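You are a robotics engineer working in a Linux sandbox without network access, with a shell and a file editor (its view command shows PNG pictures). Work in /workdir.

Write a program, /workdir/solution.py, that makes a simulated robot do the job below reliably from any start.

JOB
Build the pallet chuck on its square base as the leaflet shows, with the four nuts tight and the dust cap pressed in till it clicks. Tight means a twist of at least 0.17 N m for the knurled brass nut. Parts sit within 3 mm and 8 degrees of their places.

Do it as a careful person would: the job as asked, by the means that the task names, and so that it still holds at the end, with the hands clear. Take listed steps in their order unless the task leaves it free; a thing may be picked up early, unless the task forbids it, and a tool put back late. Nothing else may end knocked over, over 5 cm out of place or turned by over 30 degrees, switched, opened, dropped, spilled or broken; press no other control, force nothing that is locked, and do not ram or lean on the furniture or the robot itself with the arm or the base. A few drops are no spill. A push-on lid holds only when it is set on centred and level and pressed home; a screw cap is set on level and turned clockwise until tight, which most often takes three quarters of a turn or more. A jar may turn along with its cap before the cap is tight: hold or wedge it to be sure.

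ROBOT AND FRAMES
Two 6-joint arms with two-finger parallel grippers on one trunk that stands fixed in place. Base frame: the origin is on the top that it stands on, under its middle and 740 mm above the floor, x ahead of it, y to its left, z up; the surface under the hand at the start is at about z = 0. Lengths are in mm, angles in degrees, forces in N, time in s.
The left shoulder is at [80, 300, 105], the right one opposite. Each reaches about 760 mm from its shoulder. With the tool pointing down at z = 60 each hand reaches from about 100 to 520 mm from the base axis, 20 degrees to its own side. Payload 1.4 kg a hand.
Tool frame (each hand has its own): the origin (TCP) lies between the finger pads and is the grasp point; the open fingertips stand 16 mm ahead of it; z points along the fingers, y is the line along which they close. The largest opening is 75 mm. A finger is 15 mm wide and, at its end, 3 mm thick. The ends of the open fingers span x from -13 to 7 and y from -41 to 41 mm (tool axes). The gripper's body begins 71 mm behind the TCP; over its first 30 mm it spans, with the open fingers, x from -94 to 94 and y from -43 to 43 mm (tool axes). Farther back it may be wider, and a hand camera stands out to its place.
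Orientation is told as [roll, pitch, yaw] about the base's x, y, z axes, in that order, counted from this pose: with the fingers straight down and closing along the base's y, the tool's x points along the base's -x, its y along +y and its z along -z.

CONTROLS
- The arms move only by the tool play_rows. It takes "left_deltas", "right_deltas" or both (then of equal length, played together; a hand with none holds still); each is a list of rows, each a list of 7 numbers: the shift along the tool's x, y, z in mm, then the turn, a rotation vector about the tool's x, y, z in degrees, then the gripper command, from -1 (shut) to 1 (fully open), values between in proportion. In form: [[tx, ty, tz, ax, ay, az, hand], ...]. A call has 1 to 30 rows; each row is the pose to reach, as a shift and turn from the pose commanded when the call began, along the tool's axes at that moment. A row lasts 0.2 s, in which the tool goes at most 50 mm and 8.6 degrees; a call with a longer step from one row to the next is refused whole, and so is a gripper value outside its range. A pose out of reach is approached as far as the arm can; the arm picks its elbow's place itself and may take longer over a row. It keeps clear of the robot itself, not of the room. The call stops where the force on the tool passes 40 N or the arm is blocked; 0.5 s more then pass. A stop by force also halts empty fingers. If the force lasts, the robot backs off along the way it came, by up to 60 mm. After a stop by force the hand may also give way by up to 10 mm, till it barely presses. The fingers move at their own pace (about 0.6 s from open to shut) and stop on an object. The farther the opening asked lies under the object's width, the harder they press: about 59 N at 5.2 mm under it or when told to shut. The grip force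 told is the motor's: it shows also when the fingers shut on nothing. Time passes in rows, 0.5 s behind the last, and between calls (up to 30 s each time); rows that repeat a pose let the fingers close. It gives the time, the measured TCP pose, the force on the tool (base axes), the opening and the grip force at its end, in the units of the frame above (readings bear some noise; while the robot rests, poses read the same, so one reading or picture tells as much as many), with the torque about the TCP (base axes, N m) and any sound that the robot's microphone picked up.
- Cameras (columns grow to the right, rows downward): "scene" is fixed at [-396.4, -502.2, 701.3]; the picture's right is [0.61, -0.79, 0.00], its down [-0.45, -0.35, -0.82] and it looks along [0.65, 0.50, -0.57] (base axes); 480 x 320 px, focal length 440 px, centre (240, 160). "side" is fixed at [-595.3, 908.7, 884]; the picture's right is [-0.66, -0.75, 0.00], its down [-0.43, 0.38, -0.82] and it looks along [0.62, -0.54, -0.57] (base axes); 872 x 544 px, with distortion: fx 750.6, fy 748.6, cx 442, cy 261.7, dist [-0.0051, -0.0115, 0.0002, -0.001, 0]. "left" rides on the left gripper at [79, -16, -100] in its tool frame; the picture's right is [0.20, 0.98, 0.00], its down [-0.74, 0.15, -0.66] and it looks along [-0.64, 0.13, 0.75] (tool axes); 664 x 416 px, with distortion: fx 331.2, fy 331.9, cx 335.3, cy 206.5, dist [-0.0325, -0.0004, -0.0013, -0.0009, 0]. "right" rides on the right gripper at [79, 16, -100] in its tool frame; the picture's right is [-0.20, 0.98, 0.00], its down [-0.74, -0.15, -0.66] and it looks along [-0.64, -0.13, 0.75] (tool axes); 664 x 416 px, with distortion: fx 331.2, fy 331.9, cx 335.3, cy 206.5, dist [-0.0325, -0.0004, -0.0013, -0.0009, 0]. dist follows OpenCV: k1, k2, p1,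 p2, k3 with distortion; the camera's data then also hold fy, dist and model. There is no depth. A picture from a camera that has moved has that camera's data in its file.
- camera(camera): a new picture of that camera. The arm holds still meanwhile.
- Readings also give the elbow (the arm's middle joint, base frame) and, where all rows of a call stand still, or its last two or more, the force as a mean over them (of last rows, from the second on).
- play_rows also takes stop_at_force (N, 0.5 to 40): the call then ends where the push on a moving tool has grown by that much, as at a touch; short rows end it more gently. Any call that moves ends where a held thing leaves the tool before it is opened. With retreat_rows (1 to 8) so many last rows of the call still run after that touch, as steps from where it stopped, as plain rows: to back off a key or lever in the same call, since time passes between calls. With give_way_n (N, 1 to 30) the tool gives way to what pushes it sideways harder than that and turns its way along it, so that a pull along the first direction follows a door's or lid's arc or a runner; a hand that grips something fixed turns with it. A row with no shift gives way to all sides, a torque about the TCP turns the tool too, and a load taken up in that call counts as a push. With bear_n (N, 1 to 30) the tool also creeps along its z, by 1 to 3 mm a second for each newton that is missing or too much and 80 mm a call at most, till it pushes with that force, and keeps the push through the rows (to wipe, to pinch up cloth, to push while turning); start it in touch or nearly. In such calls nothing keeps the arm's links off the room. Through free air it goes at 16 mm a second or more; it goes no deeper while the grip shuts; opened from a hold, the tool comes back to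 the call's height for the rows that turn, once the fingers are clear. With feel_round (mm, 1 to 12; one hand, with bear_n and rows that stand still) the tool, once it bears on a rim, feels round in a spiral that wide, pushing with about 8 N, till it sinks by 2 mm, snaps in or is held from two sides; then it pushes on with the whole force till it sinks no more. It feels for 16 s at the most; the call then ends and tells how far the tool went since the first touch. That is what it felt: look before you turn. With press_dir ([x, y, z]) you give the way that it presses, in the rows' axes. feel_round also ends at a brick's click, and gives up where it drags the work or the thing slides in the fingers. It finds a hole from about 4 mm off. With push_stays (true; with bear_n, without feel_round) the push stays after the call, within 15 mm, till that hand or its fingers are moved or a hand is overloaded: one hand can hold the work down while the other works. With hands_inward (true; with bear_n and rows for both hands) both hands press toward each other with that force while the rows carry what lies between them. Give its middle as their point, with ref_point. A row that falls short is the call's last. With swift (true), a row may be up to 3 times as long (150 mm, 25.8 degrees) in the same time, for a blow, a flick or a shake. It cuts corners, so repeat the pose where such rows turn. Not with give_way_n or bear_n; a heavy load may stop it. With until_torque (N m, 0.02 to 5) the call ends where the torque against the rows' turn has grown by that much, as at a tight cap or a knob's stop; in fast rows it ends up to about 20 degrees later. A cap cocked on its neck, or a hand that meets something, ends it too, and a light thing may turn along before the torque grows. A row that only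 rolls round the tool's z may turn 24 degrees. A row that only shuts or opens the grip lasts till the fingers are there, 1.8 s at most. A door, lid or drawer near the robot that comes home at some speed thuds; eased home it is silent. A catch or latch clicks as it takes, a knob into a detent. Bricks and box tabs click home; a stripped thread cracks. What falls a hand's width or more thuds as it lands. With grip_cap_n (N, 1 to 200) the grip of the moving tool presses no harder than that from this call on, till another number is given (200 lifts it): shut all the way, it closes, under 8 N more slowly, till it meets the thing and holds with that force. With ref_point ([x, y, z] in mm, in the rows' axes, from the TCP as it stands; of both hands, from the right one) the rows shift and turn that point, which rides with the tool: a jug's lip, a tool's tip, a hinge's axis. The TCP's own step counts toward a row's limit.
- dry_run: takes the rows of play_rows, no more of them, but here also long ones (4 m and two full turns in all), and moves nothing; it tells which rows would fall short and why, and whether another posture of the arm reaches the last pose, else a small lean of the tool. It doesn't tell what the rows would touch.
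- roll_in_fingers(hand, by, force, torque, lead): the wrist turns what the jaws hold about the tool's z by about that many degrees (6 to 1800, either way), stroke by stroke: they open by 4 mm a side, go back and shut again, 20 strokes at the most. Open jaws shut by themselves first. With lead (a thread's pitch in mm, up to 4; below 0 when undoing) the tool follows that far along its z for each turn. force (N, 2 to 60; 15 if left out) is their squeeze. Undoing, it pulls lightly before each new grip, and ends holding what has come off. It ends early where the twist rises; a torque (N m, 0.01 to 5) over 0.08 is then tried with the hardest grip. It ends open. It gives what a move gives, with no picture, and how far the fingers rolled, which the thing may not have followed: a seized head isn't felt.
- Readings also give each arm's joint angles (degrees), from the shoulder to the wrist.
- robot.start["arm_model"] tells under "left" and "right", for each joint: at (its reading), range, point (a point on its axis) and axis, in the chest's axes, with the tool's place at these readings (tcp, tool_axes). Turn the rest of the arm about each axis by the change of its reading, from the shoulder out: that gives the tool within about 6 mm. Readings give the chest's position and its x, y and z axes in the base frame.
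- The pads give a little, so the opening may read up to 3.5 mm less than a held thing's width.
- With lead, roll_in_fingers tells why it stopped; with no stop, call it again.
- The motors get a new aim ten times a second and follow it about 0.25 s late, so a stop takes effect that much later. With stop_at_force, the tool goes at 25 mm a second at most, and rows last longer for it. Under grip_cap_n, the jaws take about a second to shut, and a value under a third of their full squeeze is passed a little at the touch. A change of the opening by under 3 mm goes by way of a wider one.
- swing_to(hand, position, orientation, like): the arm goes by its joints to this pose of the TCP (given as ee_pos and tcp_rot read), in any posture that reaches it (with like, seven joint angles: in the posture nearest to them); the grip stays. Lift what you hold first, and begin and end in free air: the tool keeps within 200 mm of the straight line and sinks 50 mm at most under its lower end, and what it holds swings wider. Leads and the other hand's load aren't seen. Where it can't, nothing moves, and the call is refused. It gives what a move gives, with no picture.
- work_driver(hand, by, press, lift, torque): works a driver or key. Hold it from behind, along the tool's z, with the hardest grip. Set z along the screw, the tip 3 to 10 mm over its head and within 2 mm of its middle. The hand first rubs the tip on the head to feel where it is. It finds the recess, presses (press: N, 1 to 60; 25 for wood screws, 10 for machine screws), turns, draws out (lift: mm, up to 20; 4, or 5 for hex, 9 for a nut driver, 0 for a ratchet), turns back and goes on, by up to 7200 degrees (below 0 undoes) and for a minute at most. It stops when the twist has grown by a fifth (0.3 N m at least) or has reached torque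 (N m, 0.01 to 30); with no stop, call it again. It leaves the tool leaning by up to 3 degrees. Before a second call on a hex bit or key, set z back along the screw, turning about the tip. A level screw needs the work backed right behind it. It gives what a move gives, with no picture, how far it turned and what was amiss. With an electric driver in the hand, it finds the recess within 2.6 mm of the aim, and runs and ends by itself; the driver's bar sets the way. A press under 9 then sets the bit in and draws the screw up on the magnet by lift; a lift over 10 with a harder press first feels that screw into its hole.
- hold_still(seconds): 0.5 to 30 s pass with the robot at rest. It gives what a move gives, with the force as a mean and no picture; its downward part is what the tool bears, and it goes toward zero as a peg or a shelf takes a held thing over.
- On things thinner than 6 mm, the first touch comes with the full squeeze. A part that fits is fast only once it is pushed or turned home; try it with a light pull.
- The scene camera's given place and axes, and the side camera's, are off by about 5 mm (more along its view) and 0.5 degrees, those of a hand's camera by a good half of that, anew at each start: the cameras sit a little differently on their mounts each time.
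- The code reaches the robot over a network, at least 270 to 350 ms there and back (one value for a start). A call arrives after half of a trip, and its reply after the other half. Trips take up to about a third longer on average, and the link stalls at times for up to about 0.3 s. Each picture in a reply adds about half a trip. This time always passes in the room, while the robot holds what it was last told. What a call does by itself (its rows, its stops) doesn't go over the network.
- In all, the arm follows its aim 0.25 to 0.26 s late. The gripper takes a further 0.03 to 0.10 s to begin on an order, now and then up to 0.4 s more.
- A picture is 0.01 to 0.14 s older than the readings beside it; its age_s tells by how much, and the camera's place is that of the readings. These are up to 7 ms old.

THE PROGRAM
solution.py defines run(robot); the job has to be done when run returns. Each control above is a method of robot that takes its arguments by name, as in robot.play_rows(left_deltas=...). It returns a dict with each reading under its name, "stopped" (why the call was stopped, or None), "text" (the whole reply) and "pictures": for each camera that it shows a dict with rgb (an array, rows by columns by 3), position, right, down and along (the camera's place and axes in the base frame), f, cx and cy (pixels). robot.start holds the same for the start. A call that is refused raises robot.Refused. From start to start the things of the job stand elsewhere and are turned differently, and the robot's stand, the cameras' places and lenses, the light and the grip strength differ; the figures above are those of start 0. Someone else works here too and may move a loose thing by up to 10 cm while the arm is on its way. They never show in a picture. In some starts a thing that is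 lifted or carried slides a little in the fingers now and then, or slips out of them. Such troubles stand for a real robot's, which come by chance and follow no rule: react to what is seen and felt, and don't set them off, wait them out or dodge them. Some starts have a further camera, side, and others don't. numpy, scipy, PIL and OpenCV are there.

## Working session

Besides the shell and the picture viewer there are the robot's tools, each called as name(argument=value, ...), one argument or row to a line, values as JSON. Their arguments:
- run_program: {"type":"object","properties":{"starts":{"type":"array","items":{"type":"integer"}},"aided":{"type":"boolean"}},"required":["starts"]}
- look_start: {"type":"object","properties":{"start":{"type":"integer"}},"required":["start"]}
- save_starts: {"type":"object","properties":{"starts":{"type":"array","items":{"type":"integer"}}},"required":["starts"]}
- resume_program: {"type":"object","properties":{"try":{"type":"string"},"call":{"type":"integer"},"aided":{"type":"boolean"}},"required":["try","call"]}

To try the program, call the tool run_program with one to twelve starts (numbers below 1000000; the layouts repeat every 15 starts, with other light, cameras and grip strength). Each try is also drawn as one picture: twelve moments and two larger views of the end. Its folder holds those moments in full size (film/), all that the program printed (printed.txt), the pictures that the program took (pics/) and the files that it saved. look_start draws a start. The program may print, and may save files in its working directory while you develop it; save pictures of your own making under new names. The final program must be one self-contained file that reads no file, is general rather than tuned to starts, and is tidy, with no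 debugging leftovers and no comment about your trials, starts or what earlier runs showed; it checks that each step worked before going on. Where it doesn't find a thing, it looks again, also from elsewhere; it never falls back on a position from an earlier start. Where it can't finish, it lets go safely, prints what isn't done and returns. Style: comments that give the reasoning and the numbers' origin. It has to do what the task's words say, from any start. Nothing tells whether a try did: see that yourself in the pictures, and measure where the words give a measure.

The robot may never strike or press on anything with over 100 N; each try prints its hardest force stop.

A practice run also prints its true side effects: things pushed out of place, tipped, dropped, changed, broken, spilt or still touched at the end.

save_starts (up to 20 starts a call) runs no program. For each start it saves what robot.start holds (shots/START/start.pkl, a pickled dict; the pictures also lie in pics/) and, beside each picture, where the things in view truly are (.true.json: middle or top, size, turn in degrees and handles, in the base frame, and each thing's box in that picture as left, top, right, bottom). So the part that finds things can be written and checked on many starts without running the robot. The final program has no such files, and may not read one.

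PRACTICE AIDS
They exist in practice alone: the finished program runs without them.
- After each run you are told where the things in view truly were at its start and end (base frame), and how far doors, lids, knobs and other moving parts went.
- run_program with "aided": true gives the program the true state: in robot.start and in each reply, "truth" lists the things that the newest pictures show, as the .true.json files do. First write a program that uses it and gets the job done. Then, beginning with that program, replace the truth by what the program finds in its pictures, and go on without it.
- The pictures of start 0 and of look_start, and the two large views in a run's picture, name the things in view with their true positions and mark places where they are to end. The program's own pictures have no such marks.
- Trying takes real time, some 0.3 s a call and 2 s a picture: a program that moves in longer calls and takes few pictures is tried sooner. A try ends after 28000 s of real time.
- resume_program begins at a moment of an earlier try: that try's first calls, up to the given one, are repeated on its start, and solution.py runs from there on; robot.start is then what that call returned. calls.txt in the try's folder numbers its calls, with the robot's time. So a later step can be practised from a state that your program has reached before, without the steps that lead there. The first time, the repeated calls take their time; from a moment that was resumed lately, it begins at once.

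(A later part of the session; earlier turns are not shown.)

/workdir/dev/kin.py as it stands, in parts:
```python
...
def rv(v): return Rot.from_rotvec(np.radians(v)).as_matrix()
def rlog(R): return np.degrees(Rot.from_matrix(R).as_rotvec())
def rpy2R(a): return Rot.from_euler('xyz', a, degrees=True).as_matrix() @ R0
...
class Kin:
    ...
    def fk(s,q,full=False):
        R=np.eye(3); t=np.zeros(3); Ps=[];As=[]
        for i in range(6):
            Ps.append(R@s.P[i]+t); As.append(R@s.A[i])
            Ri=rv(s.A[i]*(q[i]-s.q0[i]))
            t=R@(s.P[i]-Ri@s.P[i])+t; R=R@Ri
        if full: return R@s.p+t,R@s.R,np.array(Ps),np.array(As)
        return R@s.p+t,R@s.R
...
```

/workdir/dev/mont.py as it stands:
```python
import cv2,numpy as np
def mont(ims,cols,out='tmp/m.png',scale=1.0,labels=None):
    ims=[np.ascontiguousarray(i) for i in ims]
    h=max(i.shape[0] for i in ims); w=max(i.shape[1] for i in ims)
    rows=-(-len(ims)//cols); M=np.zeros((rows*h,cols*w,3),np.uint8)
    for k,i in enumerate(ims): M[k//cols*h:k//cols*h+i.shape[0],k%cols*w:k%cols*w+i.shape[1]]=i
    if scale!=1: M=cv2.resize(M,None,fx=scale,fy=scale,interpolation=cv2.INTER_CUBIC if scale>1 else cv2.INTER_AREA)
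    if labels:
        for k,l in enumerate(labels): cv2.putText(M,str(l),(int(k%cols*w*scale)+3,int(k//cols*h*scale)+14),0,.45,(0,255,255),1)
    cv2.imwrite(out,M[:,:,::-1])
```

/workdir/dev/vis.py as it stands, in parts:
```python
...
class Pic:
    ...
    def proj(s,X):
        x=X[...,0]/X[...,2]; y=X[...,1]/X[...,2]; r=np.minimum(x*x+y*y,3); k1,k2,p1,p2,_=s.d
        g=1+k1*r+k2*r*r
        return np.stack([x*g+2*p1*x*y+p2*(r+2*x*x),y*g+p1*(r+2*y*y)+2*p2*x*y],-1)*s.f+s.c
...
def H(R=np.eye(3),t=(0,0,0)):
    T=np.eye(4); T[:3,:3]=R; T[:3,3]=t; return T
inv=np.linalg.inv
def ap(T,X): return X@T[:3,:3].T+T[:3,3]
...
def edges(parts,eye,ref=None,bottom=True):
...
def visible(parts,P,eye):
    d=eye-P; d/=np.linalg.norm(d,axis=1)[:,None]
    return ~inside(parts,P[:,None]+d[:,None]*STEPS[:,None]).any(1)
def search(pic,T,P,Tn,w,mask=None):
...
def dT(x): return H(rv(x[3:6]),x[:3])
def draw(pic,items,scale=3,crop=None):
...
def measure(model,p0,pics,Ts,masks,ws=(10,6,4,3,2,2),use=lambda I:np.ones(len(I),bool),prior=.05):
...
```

run_program(
  starts=[1,3,4,14],
  aided=true,
)

```text
start 1: the program ran to its end; ended at 214 s after 202 calls; force stops 0; side effects: none; picture: runs/005_start1/film.png
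truly, at the start (base frame, mm): square chuck base middle [343.0, 50.0, 41.0], turned -90.0 degrees; yellow die spring middle [397.0, 155.0, 13.0], turned 163.0 degrees; yellow die spring middle [333.0, -79.0, 13.0], turned 66.0 degrees; yellow die spring middle [191.0, 302.0, 13.0], turned 164.0 degrees; yellow die spring middle [205.0, 61.0, 13.0], turned -20.0 degrees; yellow die spring middle [191.0, 101.0, 13.0], turned 168.0 degrees; yellow die spring middle [354.0, 425.0, 13.0], turned -21.0 degrees; red seal middle [248.0, 397.0, 14.0], turned -92.0 degrees; chuck barrel middle [395.0, 254.0, 17.0], turned 3.0 degrees; steel piston middle [558.0, 360.0, 13.0], turned -177.0 degrees; brass ball cage middle [444.0, 418.0, 9.0], turned -27.0 degrees; teal chuck cover middle [427.0, -117.0, 13.0], turned -91.0 degrees; steel key block middle [241.0, -229.0, 14.0], turned 172.0 degrees; steel key block middle [167.0, -292.0, 14.0], turned 133.0 degrees; steel key block middle [154.0, -164.0, 14.0], turned -79.0 degrees; steel key block middle [171.0, 1.0, 14.0], turned 32.0 degrees
truly, at the end (base frame, mm): square chuck base middle [343.0, 50.0, 41.0], turned -90.0 degrees; yellow die spring middle [397.0, 155.0, 13.0], turned 163.0 degrees; yellow die spring middle [333.0, -79.0, 13.0], turned 66.0 degrees; yellow die spring middle [191.0, 302.0, 13.0], turned 164.0 degrees; yellow die spring middle [205.0, 61.0, 13.0], turned -20.0 degrees; yellow die spring middle [191.0, 101.0, 13.0], turned 168.0 degrees; yellow die spring middle [354.0, 425.0, 13.0], turned -21.0 degrees; red seal middle [248.0, 397.0, 14.0], turned -92.0 degrees; chuck barrel middle [395.0, 254.0, 17.0], turned 3.0 degrees; steel piston middle [558.0, 360.0, 13.0], turned -177.0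 degrees; brass ball cage middle [444.0, 418.0, 9.0], turned -27.0 degrees; teal chuck cover middle [427.0, -117.0, 13.0], turned -91.0 degrees; steel key block middle [241.0, -229.0, 14.0], turned 172.0 degrees; steel key block middle [167.0, -292.0, 14.0], turned 133.0 degrees; steel key block middle [154.0, -164.0, 14.0], turned -79.0 degrees; steel key block middle [171.0, 1.0, 14.0], turned 32.0 degrees
48 190.29715847969055

start 3: the program ran to its end; ended at 226 s after 238 calls; force stops 0; side effects: none; picture: runs/005_start3/film.png
truly, at the start (base frame, mm): square chuck base middle [274.0, -49.0, 41.0], turned 89.0 degrees; yellow die spring middle [158.0, 39.0, 13.0], turned 137.0 degrees; yellow die spring middle [330.0, 90.0, 13.0], turned -135.0 degrees; yellow die spring middle [433.0, 35.0, 13.0], turned 99.0 degrees; yellow die spring middle [291.0, 42.0, 13.0], turned -135.0 degrees; yellow die spring middle [381.0, -14.0, 13.0], turned 23.0 degrees; yellow die spring middle [417.0, -54.0, 13.0], turned -116.0 degrees; red seal middle [238.0, 280.0, 14.0], turned -114.0 degrees; chuck barrel middle [486.0, 321.0, 17.0], turned 174.0 degrees; steel piston middle [446.0, 109.0, 13.0], turned -75.0 degrees; brass ball cage middle [384.0, 290.0, 9.0], turned -69.0 degrees; teal chuck cover middle [443.0, -175.0, 13.0], turned 90.0 degrees; steel key block middle [265.0, -245.0, 14.0], turned 24.0 degrees; steel key block middle [278.0, -330.0, 14.0], turned 75.0 degrees; steel key block middle [340.0, -496.0, 14.0], turned 44.0 degrees; steel key block middle [470.0, -425.0, 14.0], turned 77.0 degrees
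truly, at the end (base frame, mm): square chuck base middle [274.0, -49.0, 41.0], turned 89.0 degrees; yellow die spring middle [158.0, 39.0, 13.0], turned 137.0 degrees; yellow die spring middle [330.0, 90.0, 13.0], turned -135.0 degrees; yellow die spring middle [433.0, 35.0, 13.0], turned 99.0 degrees; yellow die spring middle [291.0, 42.0, 13.0], turned -135.0 degrees; yellow die spring middle [381.0, -14.0, 13.0], turned 23.0 degrees; yellow die spring middle [417.0, -54.0, 13.0], turned -116.0 degrees; red seal middle [238.0, 280.0, 14.0], turned -114.0 degrees; chuck barrel middle [486.0, 321.0, 17.0], turned 174.0 degrees; steel piston middle [446.0, 109.0, 13.0], turned -75.0 degrees; brass ball cage middle [384.0, 290.0, 9.0], turned -69.0 degrees; teal chuck cover middle [443.0, -175.0, 13.0], turned 90.0 degrees; steel key block middle [265.0, -245.0, 14.0], turned 24.0 degrees; steel key block middle [278.0, -330.0, 14.0], turned 75.0 degrees; steel key block middle [340.0, -496.0, 14.0], turned 44.0 degrees; steel key block middle [470.0, -425.0, 14.0], turned 77.0 degrees
60 211.20716500282288

start 4: the program ran to its end; ended at 200 s after 202 calls; force stops 0; side effects: none; picture: runs/005_start4/film.png
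truly, at the start (base frame, mm): square chuck base middle [347.0, 25.0, 41.0], turned -91.0 degrees; yellow die spring middle [189.0, 153.0, 13.0], turned 38.0 degrees; yellow die spring middle [204.0, 29.0, 13.0], turned -113.0 degrees; yellow die spring middle [457.0, 304.0, 13.0], turned 96.0 degrees; yellow die spring middle [231.0, 118.0, 13.0], turned 79.0 degrees; yellow die spring middle [318.0, 319.0, 13.0], turned -42.0 degrees; yellow die spring middle [456.0, 127.0, 13.0], turned 16.0 degrees; red seal middle [224.0, 389.0, 14.0], turned -91.0 degrees; chuck barrel middle [424.0, 211.0, 17.0], turned -16.0 degrees; steel piston middle [239.0, 512.0, 13.0], turned 56.0 degrees; brass ball cage middle [400.0, 502.0, 9.0], turned -68.0 degrees; teal chuck cover middle [408.0, -132.0, 13.0], turned -89.0 degrees; steel key block middle [621.0, -305.0, 14.0], turned -30.0 degrees; steel key block middle [476.0, -327.0, 14.0], turned -72.0 degrees; steel key block middle [218.0, -251.0, 14.0], turned 65.0 degrees; steel key block middle [294.0, -154.0, 14.0], turned -28.0 degrees
truly, at the end (base frame, mm): square chuck base middle [347.0, 25.0, 41.0], turned -91.0 degrees; yellow die spring middle [189.0, 153.0, 13.0], turned 38.0 degrees; yellow die spring middle [204.0, 29.0, 13.0], turned -113.0 degrees; yellow die spring middle [457.0, 304.0, 13.0], turned 96.0 degrees; yellow die spring middle [231.0, 118.0, 13.0], turned 79.0 degrees; yellow die spring middle [318.0, 319.0, 13.0], turned -42.0 degrees; yellow die spring middle [456.0, 127.0, 13.0], turned 16.0 degrees; red seal middle [224.0, 389.0, 14.0], turned -91.0 degrees; chuck barrel middle [424.0, 211.0, 17.0], turned -16.0 degrees; steel piston middle [239.0, 512.0, 13.0], turned 56.0 degrees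; teal chuck cover middle [408.0, -132.0, 13.0], turned -89.0 degrees; steel key block middle [621.0, -305.0, 14.0], turned -30.0 degrees; steel key block middle [476.0, -327.0, 14.0], turned -72.0 degrees; steel key block middle [218.0, -251.0, 14.0], turned 65.0 degrees; steel key block middle [294.0, -154.0, 14.0], turned -28.0 degrees; knurled brass nut middle [243.0, 68.0, 7.0], turned -12.0 degrees
48 176.94028902053833

start 14: the program ran to its end; ended at 201 s after 202 calls; force stops 0; side effects: none; picture: runs/005_start14/film.png
truly, at the start (base frame, mm): square chuck base middle [341.0, -56.0, 41.0], turned -88.0 degrees; yellow die spring middle [169.0, 126.0, 13.0], turned -2.0 degrees; yellow die spring middle [484.0, -59.0, 13.0], turned -76.0 degrees; yellow die spring middle [150.0, 47.0, 13.0], turned -27.0 degrees; yellow die spring middle [182.0, -118.0, 13.0], turned -151.0 degrees; yellow die spring middle [157.0, -67.0, 13.0], turned 23.0 degrees; yellow die spring middle [211.0, -19.0, 13.0], turned 55.0 degrees; red seal middle [216.0, 297.0, 14.0], turned -94.0 degrees; chuck barrel middle [410.0, 103.0, 17.0], turned -61.0 degrees; steel piston middle [431.0, 297.0, 13.0], turned -84.0 degrees; brass ball cage middle [448.0, 399.0, 9.0], turned 108.0 degrees; teal chuck cover middle [387.0, -230.0, 13.0], turned -102.0 degrees; steel key block middle [559.0, -460.0, 14.0], turned 80.0 degrees; steel key block middle [133.0, -345.0, 14.0], turned 83.0 degrees; steel key block middle [234.0, -364.0, 14.0], turned -59.0 degrees; steel key block middle [378.0, -486.0, 14.0], turned 69.0 degrees
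truly, at the end (base frame, mm): square chuck base middle [341.0, -56.0, 41.0], turned -88.0 degrees; yellow die spring middle [169.0, 126.0, 13.0], turned -2.0 degrees; yellow die spring middle [484.0, -59.0, 13.0], turned -76.0 degrees; yellow die spring middle [150.0, 47.0, 13.0], turned -27.0 degrees; yellow die spring middle [182.0, -118.0, 13.0], turned -151.0 degrees; yellow die spring middle [157.0, -67.0, 13.0], turned 23.0 degrees; yellow die spring middle [211.0, -19.0, 13.0], turned 55.0 degrees; red seal middle [216.0, 297.0, 14.0], turned -94.0 degrees; chuck barrel middle [410.0, 103.0, 17.0], turned -61.0 degrees; steel piston middle [431.0, 297.0, 13.0], turned -84.0 degrees; brass ball cage middle [448.0, 399.0, 9.0], turned 108.0 degrees; teal chuck cover middle [387.0, -230.0, 13.0], turned -102.0 degrees; steel key block middle [559.0, -460.0, 14.0], turned 80.0 degrees; steel key block middle [133.0, -345.0, 14.0], turned 83.0 degrees; steel key block middle [234.0, -364.0, 14.0], turned -59.0 degrees; steel key block middle [378.0, -486.0, 14.0], turned 69.0 degrees
48 182.19712495803833
```

```bash
cd /workdir; ls -la --time-style=full-iso runs/*/log.pkl
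```

```text
-rw-r--r-- 1 agent agent 18383861 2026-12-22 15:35:56.344324628 +0000 runs/004_start0/log.pkl
-rw-r--r-- 1 agent agent 43682931 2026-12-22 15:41:06.040337691 +0000 runs/005_start1/log.pkl
-rw-r--r-- 1 agent agent 43682987 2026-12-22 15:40:56.876337304 +0000 runs/005_start14/log.pkl
-rw-r--r-- 1 agent agent 53712440 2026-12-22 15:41:26.576338557 +0000 runs/005_start3/log.pkl
-rw-r--r-- 1 agent agent 43682846 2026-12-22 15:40:52.088337102 +0000 runs/005_start4/log.pkl
```

```bash
cd /workdir; df -h . | tail -1; cat > tmp/b.py <<'E'
import sys,pickle; sys.path.insert(0,'dev')
from mont import *; from vis import *
np.set_printoptions(suppress=True,precision=1,linewidth=200)
for s in (1,3):
    st,L,S=pickle.load(open(f'runs/005_start{s}/log.pkl','rb'))
    for k in range(3):
        X=[x for x in S if x[0]==k]
        if k==0: print('cmd',np.array([x[1] for x in X]))
        for j in range(3):
            if s==1 or j==k: print(k,j,np.array([x[3][j] for x in X]))
        if s==1: print('F  ',np.array([x[5][k] for x in X]))
    print(st['arm_model']['left']['point'],st['arm_model']['left']['at'])
im=lambda l:l['c']['pictures'][l['h']]['rgb'][::-1,::-1]
mont([im(l) for l in L if l['tag']=='survey'],4,'tmp/m.png',.75)
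E
python3 tmp/b.py
```

```text
/dev/vda        252G  1.8G   80G   3% /
cmd [  0.    0.5   1.    1.5   2.    2.5   3.    3.5   4.    3.5   3.    2.5   2.    1.5   1.    0.5   0.   -0.5  -1.   -1.5  -2.   -2.5  -3.   -3.5  -4.    0.   10.    0.  -10.    0. ]
0 0 [  0.9   0.9   1.    1.1   0.8   0.9   2.3   2.3   3.2   3.5   3.5   3.5   2.1   1.9   1.5   0.7   0.5  -0.4  -0.3  -1.2  -1.2  -1.2  -2.   -3.2  -3.2  -0.5   8.7   1.1 -10.1  -0.9]
0 1 [0.9 0.8 1.1 0.7 1.1 0.9 1.2 1.2 1.1 0.9 0.8 0.8 0.6 0.7 1.  0.5 0.6 0.7 0.7 0.3 0.5 0.5 0.6 0.4 0.3 0.  1.  1.  1.2 1.3]
0 2 [-0.2 -0.3 -0.3 -0.2  0.2  0.1  0.1  0.1 -0.1  0.   0.   0.  -1.2 -1.1 -0.6 -1.3 -1.1 -0.5 -0.5  0.2  0.1  0.1  0.2 -0.4 -0.5  0.5 -0.3 -0.7 -1.2 -1.1]
F   [ 1.3 -0.3  2.2  0.5 -0.6 -1.  -0.5  0.1 -3.4 -1.2 -0.2  0.5  0.6  1.4  2.8  2.8  1.5  1.   2.   4.   2.1  1.4  1.7  0.8  1.2  1.7 -4.1  2.5  2.2 -3.8]
1 0 [-0.5  0.2 -0.1  0.   0.3  0.2  0.2  0.2  0.6  0.3  0.3  0.3  0.4  0.5  0.4  0.5  0.4  0.4  0.4  0.3  0.3  0.3  0.3  0.1  0.1  0.3  0.2  0.3  0.2  0.1]
1 1 [ 0.7  1.3  1.1  1.   2.1  2.   3.7  3.7  4.8  4.4  4.4  4.   3.5  2.8  2.1  1.4  1.5  1.4  0.9  0.1  0.1 -0.7 -0.6 -1.6 -2.3  0.6 10.   0.7 -9.5 -1. ]
1 2 [-1.2  0.   0.1  0.1  0.2  0.2  0.2  0.2  0.1  0.1  0.1  0.1  0.2  0.2  0.2  0.   0.   0.  -0.3 -0.1 -0.1 -0.1 -0.1  0.   0.1  0.1  0.1 -0.2 -0.1 -0.2]
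F   [-0.5 -0.9 -0.7 -0.7 -0.5 -0.2 -0.1 -0.1 -0.4 -0.1  0.6 -0.2  0.6  0.2  1.5 -0.2  0.6  0.7  0.1  0.7  0.1  0.2 -1.  -0.3  1.  -0.4 -0.7  0.6  0.5 -0.1]
2 0 [ 0.1 -0.4 -0.4  0.3  0.4  0.  -0.6  0.3  0.   0.3  0.6  0.5 -0.4 -0.2 -0.4  0.1  0.   0.2  0.2  0.2  0.1 -0.5 -0.3 -0.4 -0.4 -0.4 -0.5 -0.3 -1.  -0.2]
2 1 [-1.2 -0.5 -0.5  0.5  0.5  0.1  0.1  0.1  0.5 -0.1  0.3  0.3  0.6  0.2  0.   0.4  0.2  0.3  0.3  0.4  0.4 -0.1  0.2  0.1  0.1  0.5  0.3  0.8  0.2  0.7]
2 2 [-0.3 -0.1 -0.1  1.4  1.5  1.6  2.5  3.2  3.7  3.6  3.4  3.4  2.   1.8  1.1  1.   0.9 -0.4 -0.4 -1.3 -1.3 -2.1 -3.2 -3.2 -3.2 -0.7  8.9  0.6 -9.6 -0.9]
F   [ 0.6 -0.7 -0.4 -0.9 -1.  -0.7 -0.6 -1.5 -1.8  0.5  0.6  0.3 -0.9 -0.3  1.4  1.5  0.9  0.8  0.7  1.2  0.5  0.5  1.8  0.9  0.5 -0.4 -1.9  2.3  0.  -1. ]
[[60.0, 300.0, -40.9], [80.0, 299.9, 0.0], [80.0, 299.9, 0.0], [194.4, 299.1, 238.0], [446.6, 297.6, 243.2], [484.5, 297.4, 168.4], [444.3, 297.6, 134.0]] [0.36, 25.67, 0.0, 76.89, 78.63, 89.89, 0.42]
cmd [  0.    0.5   1.    1.5   2.    2.5   3.    3.5   4.    3.5   3.    2.5   2.    1.5   1.    0.5   0.   -0.5  -1.   -1.5  -2.   -2.5  -3.   -3.5  -4.    0.   10.    0.  -10.    0. ]
0 0 [  1.7   1.7   1.6   1.6   1.8   2.7   3.6   3.6   4.2   4.    3.9   2.7   1.7   1.6   1.6   0.4   0.4  -0.7  -1.2  -1.2  -1.7  -3.   -3.1  -3.4  -4.4  -1.4   9.1  -0.7 -10.1  -0.8]
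1 1 [ 0.3  0.8  0.8  1.2  2.5  2.5  2.5  2.5  2.8  3.1  2.6  2.6  2.   2.   1.5  1.5  1.   0.7 -0.5 -0.8 -0.8 -0.8 -1.9 -2.1 -2.2 -0.1  9.9  1.4 -9.5 -0.2]
2 2 [ 0.   0.   0.6  0.6  1.2  1.2  2.2  2.2  2.9  3.7  3.7  3.7  1.8  1.8  1.4  1.4  1.3  1.3  0.2  0.2 -0.7 -0.9 -1.8 -1.8 -1.8  0.   9.7  1.8 -8.6 -0.8]
[[60.0, 300.0, -40.9], [80.0, 299.9, 0.0], [80.0, 299.9, 0.0], [193.9, 299.2, 238.2], [446.2, 297.7, 236.4], [484.3, 297.5, 161.7], [444.2, 297.6, 127.1]] [0.34, 25.57, 0.0, 78.59, 76.9, 89.91, 0.43]
```

View /workdir/tmp/m.png

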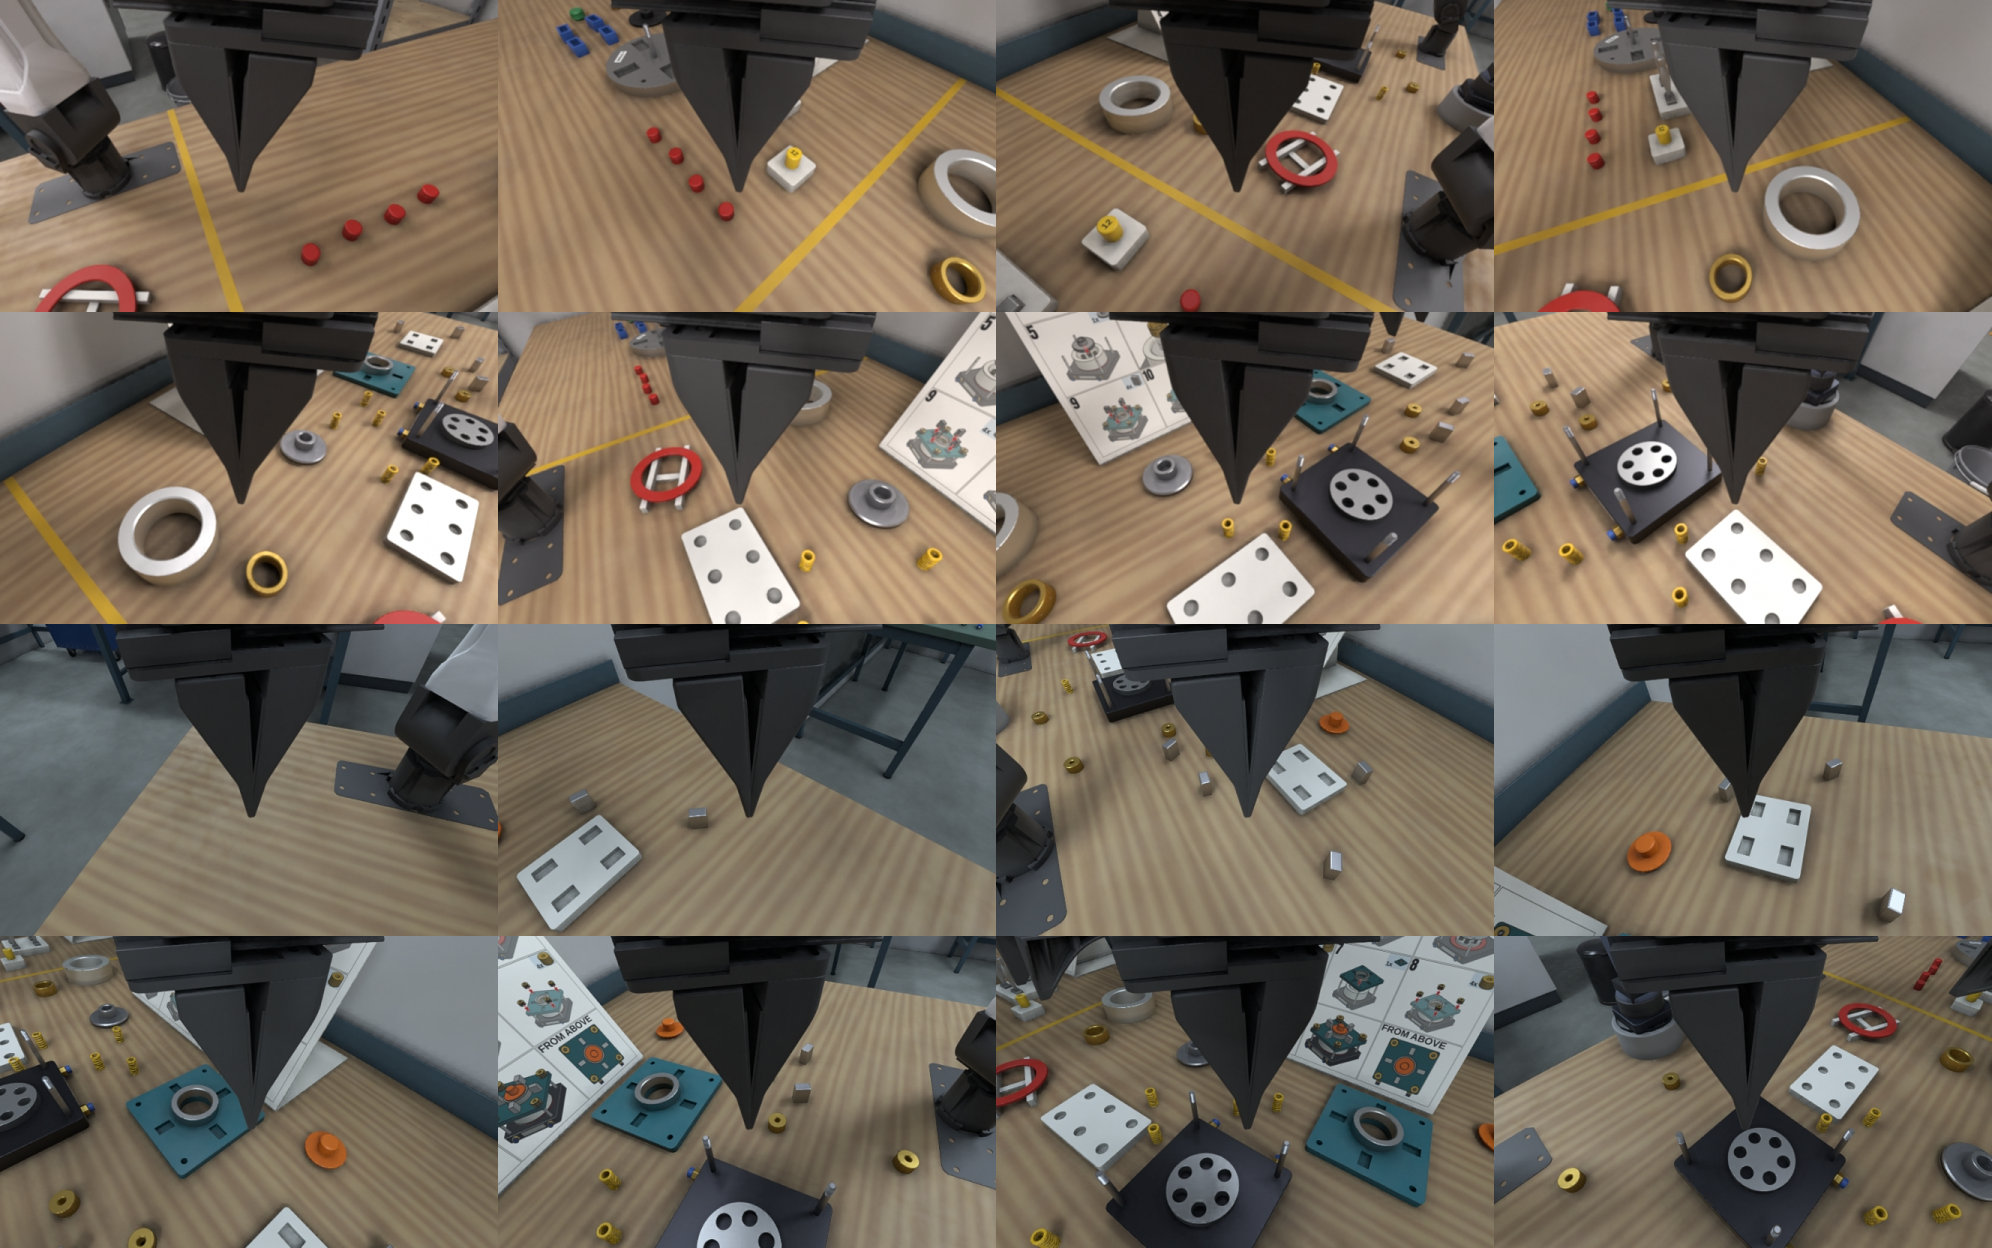

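```bash
cd /workdir; cat >> dev/vis.py <<'E'
def field(pic,blur=1.5):
    gx=cv2.Sobel(pic.im,cv2.CV_32F,1,0)/8; gy=cv2.Sobel(pic.im,cv2.CV_32F,0,1)/8
    a=(gx*gx).sum(2);b=(gy*gy).sum(2);c=(gx*gy).sum(2)
    F=np.dstack([a-b,2*c])/(a+b+60)[...,None]
    return cv2.GaussianBlur(F,(0,0),blur)
def coarse(pic,F,parts,T,r,step,zs=(0,)):
    eye=inv(T)[:3,3];P,Tn,I=edges(parts,eye,bottom=False);v=visible(parts,P,eye);P,Tn=P[v],Tn[v]
    uv=pic.proj(ap(T,P)); t=pic.proj(ap(T,P+.1*Tn))-uv; th=2*np.arctan2(t[:,1],t[:,0]); m=-np.c_[np.cos(th),np.sin(th)]
    g=np.arange(-r,r+.1,step); D=np.array([(x,y,z) for x in g for y in g for z in zs])
    uv=pic.proj(ap(T,P[None]+D[:,None])).astype(np.float32)
    sc=(cv2.remap(F,uv[...,0],uv[...,1],cv2.INTER_LINEAR)*m).sum(2).mean(1); k=sc.argmax()
    return T@H(t=D[k]),sc[k]
def fit(pic,parts,T,mask,ws=(8,6,4,3,2,2),sig=(20,20,20,5,5,5),use=lambda I:I[:,1]!=1):
    x=np.zeros(6);T0=T;W0=np.diag(1/np.array(sig,float)**2)
    for w in ws:
        eye=inv(T)[:3,3];P,Tn,I=edges(parts,eye);v=visible(parts,P,eye)&use(I);P,Tn=P[v],Tn[v]
        uv,n,ok,b=search(pic,T,P,Tn,w,mask);P,uv,n=P[ok],uv[ok],n[ok]
        f=lambda x:((pic.proj(ap(T0@dT(x),P))-uv)*n).sum(1)
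        r=f(x);J=np.array([(f(x+d*.01)-r)/.01 for d in np.eye(6)]).T
        for it in range(5):
            wt=1/(1+(r/(w/5))**2)**(1 if it<2 else 2); A=J.T@(J*wt[:,None])+W0
            x=x-np.linalg.solve(A,J.T@(wt*r)+W0@x); r=f(x)
        T=T0@dT(x)
    return T,(np.abs(r)<.6).sum()/v.sum(),A
def base(p=(22,33.5,33,22,6.5,52,3,81)):
    h,rb,hb,rp,ap_,sx,rs,zs=p
    return [(1,0,0,65,65,0,h),(1,0,0,rb,0,h,hb)]+[(0,rp*np.cos(t),rp*np.sin(t),ap_,0,hb-12,hb) for t in np.arange(6)*np.pi/3]+[(1,a*sx,b*sx,rs,0,h,zs) for a in(1,-1) for b in(1,-1)]
E
cat > tmp/c.py <<'E'
import sys,pickle; sys.path.insert(0,'dev')
from mont import *; from vis import *
np.set_printoptions(suppress=True,precision=2,linewidth=200)
masks=pickle.load(open('tmp/masks.pkl','rb'))
out={}
for s in (1,3,4,14):
    st,L,S=pickle.load(open(f'runs/005_start{s}/log.pkl','rb'))
    B=st['truth'][0];TB=H(rv([0,0,B['yaw']]),[*B['centre'][:2],0])
    for i,l in enumerate(L):
        if l['tag'] not in('base','hyst','survey'): continue
        h=l['h'];pic=Pic(l['c']['pictures'][h]);T=inv(pic.T)@TB
        c=ap(T,np.array([0,0,33.]));u=pic.proj(c)
        if c[2]<50 or not(0<u[0]<664 and -20<u[1]<416): continue
        F=field(pic,2);m=masks[h] if l['tag']!='survey' else None
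        best=None
        for z in(-12,0,12):
            T1,sc=coarse(pic,F,base()[1:8],T@H(t=[0,0,z]),45,2.5);r=fit(pic,base(),T1,m,ws=(10,10,8,6,4,3,2,2))
            if best is None or r[1]>best[1]: best=r
        T,q,A=best;E=pic.T@T@inv(TB)
        if q>.5:
            out.setdefault((s,h),[]).append((i,l['tag'],T,A,l['r'],pic.T,TB))
            if s==3: print(s,h,l['tag'],round(q,2),(pic.T@T)[:3,3]-TB[:3,3],rlog(E[:3,:3]),np.array(l['r'][h+'_joint angles']))
    out[s]=st['arm_model']
pickle.dump(out,open('tmp/basefits.pkl','wb'))
E
time python3 tmp/c.py
```

```text
3 left survey 0.63 [  0.4  -25.09  12.27] [-3.77 -2.78  3.99] [44.9 14.7  0.  78.3 84.7 90.1  0.2]
3 left survey 0.62 [ -1.99 -26.27  17.61] [-4.29 -2.11  3.9 ] [ 53.3   5.8   0.   89.6  84.9  89.9 -91.6]
3 left base 0.53 [-16.39 -27.96   7.78] [-5.38 -1.02  3.99] [ 60.6  28.2   0.   65.4  82.3  93.  102. ]
3 right survey 0.54 [-7.29  4.21 10.22] [1.66 0.29 0.83] [ -30.2   -6.2    0.   101.5   85.    89.8 -100.1]
3 right survey 0.76 [-14.54  -2.34   4.19] [1.27 2.35 0.9 ] [44.6 14.7  0.  78.3 85.  89.9 -0.1]
3 right survey 0.77 [-11.29  -1.09   2.19] [0.79 2.5  0.94] [ 53.3   5.9   0.   89.5  84.7  90.  -91.4]
3 right base 0.67 [-14.02   1.8    5.23] [1.77 2.22 0.81] [38.8  7.7  0.  94.3 73.9 86.5 89.3]
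3 right base 0.82 [-14.38   0.67   5.5 ] [1.86 2.31 0.91] [40.2 13.9  0.  88.8 78.1 73.8 41.9]
3 right base 0.72 [-13.41  -2.19   3.47] [1.4  2.34 1.  ] [47.2 12.   0.  87.  78.9 85.3 -2.2]
3 right base 0.54 [-10.88  -3.15   3.2 ] [1.09 2.34 0.91] [ 53.2  17.2   0.   79.2  80.9  86.2 -46.3]
3 right base 0.71 [-9.21 -2.03  3.07] [0.8  2.48 0.61] [ 52.4  15.1   0.   82.2  85.6  88.8 -97.6]
3 right base 0.65 [-11.63  -4.02   3.1 ] [1.17 2.37 0.85] [49.8 16.6  0.  82.  75.1 90.1  0.1]
3 right hyst 0.66 [-11.72  -4.06   3.42] [1.14 2.37 0.8 ] [49.8 16.6  0.  82.4 74.7 90.   0.1]
3 right hyst 0.65 [-11.7   -4.15   3.64] [1.19 2.38 0.78] [49.6 17.4  0.  82.  75.  89.9  0. ]
3 right hyst 0.65 [-11.64  -4.26   3.58] [1.14 2.38 0.76] [49.7 17.4  0.  82.  74.9 90.   0.1]
3 right hyst 0.65 [-12.83  -3.42   3.62] [1.22 2.36 1.08] [49.4 17.2  0.  82.  74.9 90.  -0.2]
3 right hyst 0.65 [-12.93  -3.34   3.65] [1.19 2.43 1.06] [49.4 17.2  0.  82.2 74.9 90.  -0.2]
3 right hyst 0.66 [-12.44  -3.44   3.6 ] [1.21 2.35 1.02] [49.3 17.2  0.  81.8 75.2 90.  -0.3]
3 right hyst 0.66 [-11.99  -4.01   3.6 ] [1.19 2.39 0.81] [49.6 17.1  0.  81.9 75.1 90.2  0.2]
3 right hyst 0.65 [-12.64  -3.51   3.72] [1.14 2.36 1.03] [49.3 17.   0.  82.  74.9 89.9 -0.2]
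3 right hyst 0.65 [-12.53  -3.29   3.6 ] [1.21 2.34 0.97] [49.4 17.4  0.  81.7 75.4 90.1  0. ]
3 right hyst 0.65 [-12.73  -3.44   3.61] [1.17 2.4  1.  ] [49.6 16.6  0.  82.2 75.  90.  -0.1]
3 right hyst 0.65 [-12.78  -3.15   3.59] [1.2  2.37 1.08] [49.6 16.9  0.  82.  75.  90.2  0.3]
3 right hyst 0.63 [-11.84  -3.89   3.54] [1.2  2.42 0.85] [49.5 16.9  0.  82.  74.9 89.8 -0.1]
real	0m32.899s
user	0m32.458s
sys	0m0.792s
```

```bash
cd /workdir; cat > tmp/d.py <<'E'
import sys,pickle; sys.path.insert(0,'dev')
from mont import *; from vis import *
np.set_printoptions(suppress=True,precision=2,linewidth=200)
masks=pickle.load(open('tmp/masks.pkl','rb'))
out=pickle.load(open('tmp/basefits.pkl','rb'))
def rq(r,h): return np.array(r[h+'_joint angles'])[[0,1,3,4,5,6]]
def rT(r,h): return H(rpy2R(r[h+'_tcp_rot']),r[h+'_ee_pos'])
def model(K,x,r,h,C):
    q=rq(r,h);p,R=K.fk(q);p2,R2=K.fk(q+x[:6])
    return dT(x[12:18])@H(R2,p2)@inv(H(R,p))@C@dT(x[6:12])
def calib(K,O,h,sig):
    def res(x):
        r=[x/sig]
        for i,tag,T,A,rd,C,TB in O:
            E=inv(T)@inv(model(K,x,rd,h,C))@TB; e=np.r_[E[:3,3],rlog(E[:3,:3])]
            r.append(e/np.array([.5,.5,.5,.15,.15,.15])*(.3 if tag=='hyst' else 1))
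        return np.concatenate(r)
    s=least_squares(res,np.zeros(18),loss='soft_l1');return s.x,s.fun[18:].reshape(-1,6)*[.5,.5,.5,.15,.15,.15]
sig=np.r_[[3]*6,[3]*3,[.4]*3,[.3]*3,[.02]*2,.02]
X={};allp=[]
for s in (1,3,4,14):
    st,L,S=pickle.load(open(f'runs/005_start{s}/log.pkl','rb'))
    for h in('left','right'):
        K=Kin(out[s][h],np.array([0,0,105.]));O=out[s,h];TB=O[0][-1]
        x,r=calib(K,O,h,sig);O=[]
        for i,l in enumerate(L):
            if l['h']!=h or l['tag'] not in('base','hyst','survey'): continue
            pic=Pic(l['c']['pictures'][h]);T=inv(model(K,x,l['r'],h,pic.T))@TB
            c=ap(T,np.array([0,0,33.]));u=pic.proj(c)
            if c[2]<50 or not(0<u[0]<664 and -20<u[1]<416): continue
            m=masks[h] if l['tag']!='survey' else None
            T,q,A=fit(pic,base(),T,m)
            if q>.5: O.append((i,l['tag'],T,A,l['r'],pic.T,TB))
            if q>.6 and l['tag']=='survey': allp.append((pic,T))
        out[s,h]=O
        x,r=calib(K,O,h,sig);X[s,h]=x
        print(s,h,len(O),x[:6],x[6:12],x[12:15],'rms',r.std(0))
        if s==3 and h=='left':
            for o,e in zip(O,r): print(o[1],rq(o[4],h),e, K.fk(rq(o[4],h))[0]-o[4][h+'_ee_pos'], (inv(rT(o[4],h))@o[5])[:3,3])
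pickle.dump((out,X),open('tmp/basefits2.pkl','wb'))
allp=allp[::2]
p,Ts=measure(base,(22,33.5,33,22,6.5,52,3,81),[a for a,b in allp],[b for a,b in allp],[None]*len(allp),ws=(4,3,2),use=lambda I:(I[:,1]!=1)|(I[:,0]==0))
E
time python3 tmp/d.py
```

```text
1 left 3 [ 0.93 -0.58  0.67  0.77  1.41 -0.78] [-0.94 -1.46 -3.48 -0.26 -0.25 -0.12] [-0.13 -0.05 -0.01] rms [0.75 0.6  1.19 0.09 0.12 0.26]
1 right 8 [-0.53  1.28  0.15  2.93  0.27  0.54] [ 0.65  2.48 -3.95  0.05  0.01 -0.02] [ 0.19 -0.13 -0.02] rms [0.69 0.98 0.41 0.15 0.21 0.21]
3 left 3 [-3.25  3.65 -2.07  2.87  1.34 -7.07] [ 0.56  2.99 -5.22  0.04 -0.26 -0.16] [0.13 0.01 0.03] rms [3.8  0.69 2.92 0.11 0.33 0.08]
survey [44.9 14.7 78.3 84.7 90.1  0.2] [-6.58 -1.15  0.08  0.21  0.09 -0.12] [-0.22 -0.24  0.05] [  78.66  -17.42 -100.72]
survey [ 53.3   5.8  89.6  84.9  89.9 -91.6] [ 2.41 -0.27 -3.85 -0.07  0.09  0.02] [-0.33 -0.22 -0.1 ] [  77.81  -16.36 -100.85]
base [ 60.6  28.2  65.4  82.3  93.  102. ] [ 0.03  0.53  3.3   0.05 -0.6  -0.16] [-0.1   0.06 -0.01] [  79.17  -16.48 -100.71]
3 right 20 [ 0.72  0.9  -0.36 -1.16  2.55  1.49] [ 1.65  1.36  1.08 -0.11 -0.06 -0.09] [-0.05  0.1  -0.02] rms [0.3  0.46 0.29 0.1  0.07 0.1 ]
4 left 1 [ 0.53 -2.23  2.81 -0.93  1.73  0.1 ] [-0.92 -1.2   0.09  0.    0.03  0.07] [-0.01  0.   -0.01] rms [0. 0. 0. 0. 0. 0.]
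4 right 3 [ 2.65 -0.62  0.3  -0.8   2.27 -2.98] [-1.62  1.31  2.11 -0.39 -0.34 -0.22] [-0.38  0.06 -0.01] rms [3.06 1.84 2.6  0.18 0.01 0.2 ]
14 left 7 [ 0.27 -0.39  0.31 -3.99  0.76 -0.04] [-0.42  0.04 -1.05 -0.06  0.06  0.05] [-21.53   0.33  -0.1 ] rms [0.41 0.53 0.67 0.23 0.16 0.13]
14 right 15 [ 1.46 -2.7   6.22 -7.59  0.14  6.61] [  0.06   2.14 -17.47  -0.4    0.09   0.14] [-6.44 -0.08 -0.03] rms [1.84 1.1  1.42 0.34 0.24 0.16]
[18.56 33.87 29.18 22.07  6.22 52.12  2.86 77.78] med 0.176 2497
real	0m23.047s
user	0m25.267s
sys	0m0.186s
```

```bash
cd /workdir; sed -i 's/def base(p=(22,33.5,33,22,6.5,52,3,81))/def base(p=(20,33.6,31,22,6.4,52,3,80))/' dev/vis.py; cat > tmp/e.py <<'E'
import sys,pickle; sys.path.insert(0,'dev')
from mont import *; from vis import *
masks=pickle.load(open('tmp/masks.pkl','rb'))
out,X=pickle.load(open('tmp/basefits2.pkl','rb'))
ims=[];lab=[]
for s in (1,14):
    st,L,S=pickle.load(open(f'runs/005_start{s}/log.pkl','rb'))
    for h in('left','right'):
        for o in out[s,h][:2]:
            pic=Pic(L[o[0]]['c']['pictures'][h]);T,q,A=fit(pic,base(),o[2],None)
            ims.append(draw(pic,[(base(),T)],2,480));lab.append((s,h,o[0],round(float(q),2)))
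mont(ims,4,labels=lab)
L=pickle.load(open('runs/004_start0/log.pkl','rb'))
im=lambda i:L[i]['c']['pictures'][L[i]['h']]['rgb'][::-1,::-1]
mont([im(5)[65:185,220:340],im(19)[296:416,400:520],im(11)[30:150,260:380]],3,'tmp/m2.png',4)
E
time python3 tmp/e.py
```

```text
real	0m0.925s
user	0m0.970s
sys	0m0.130s
```

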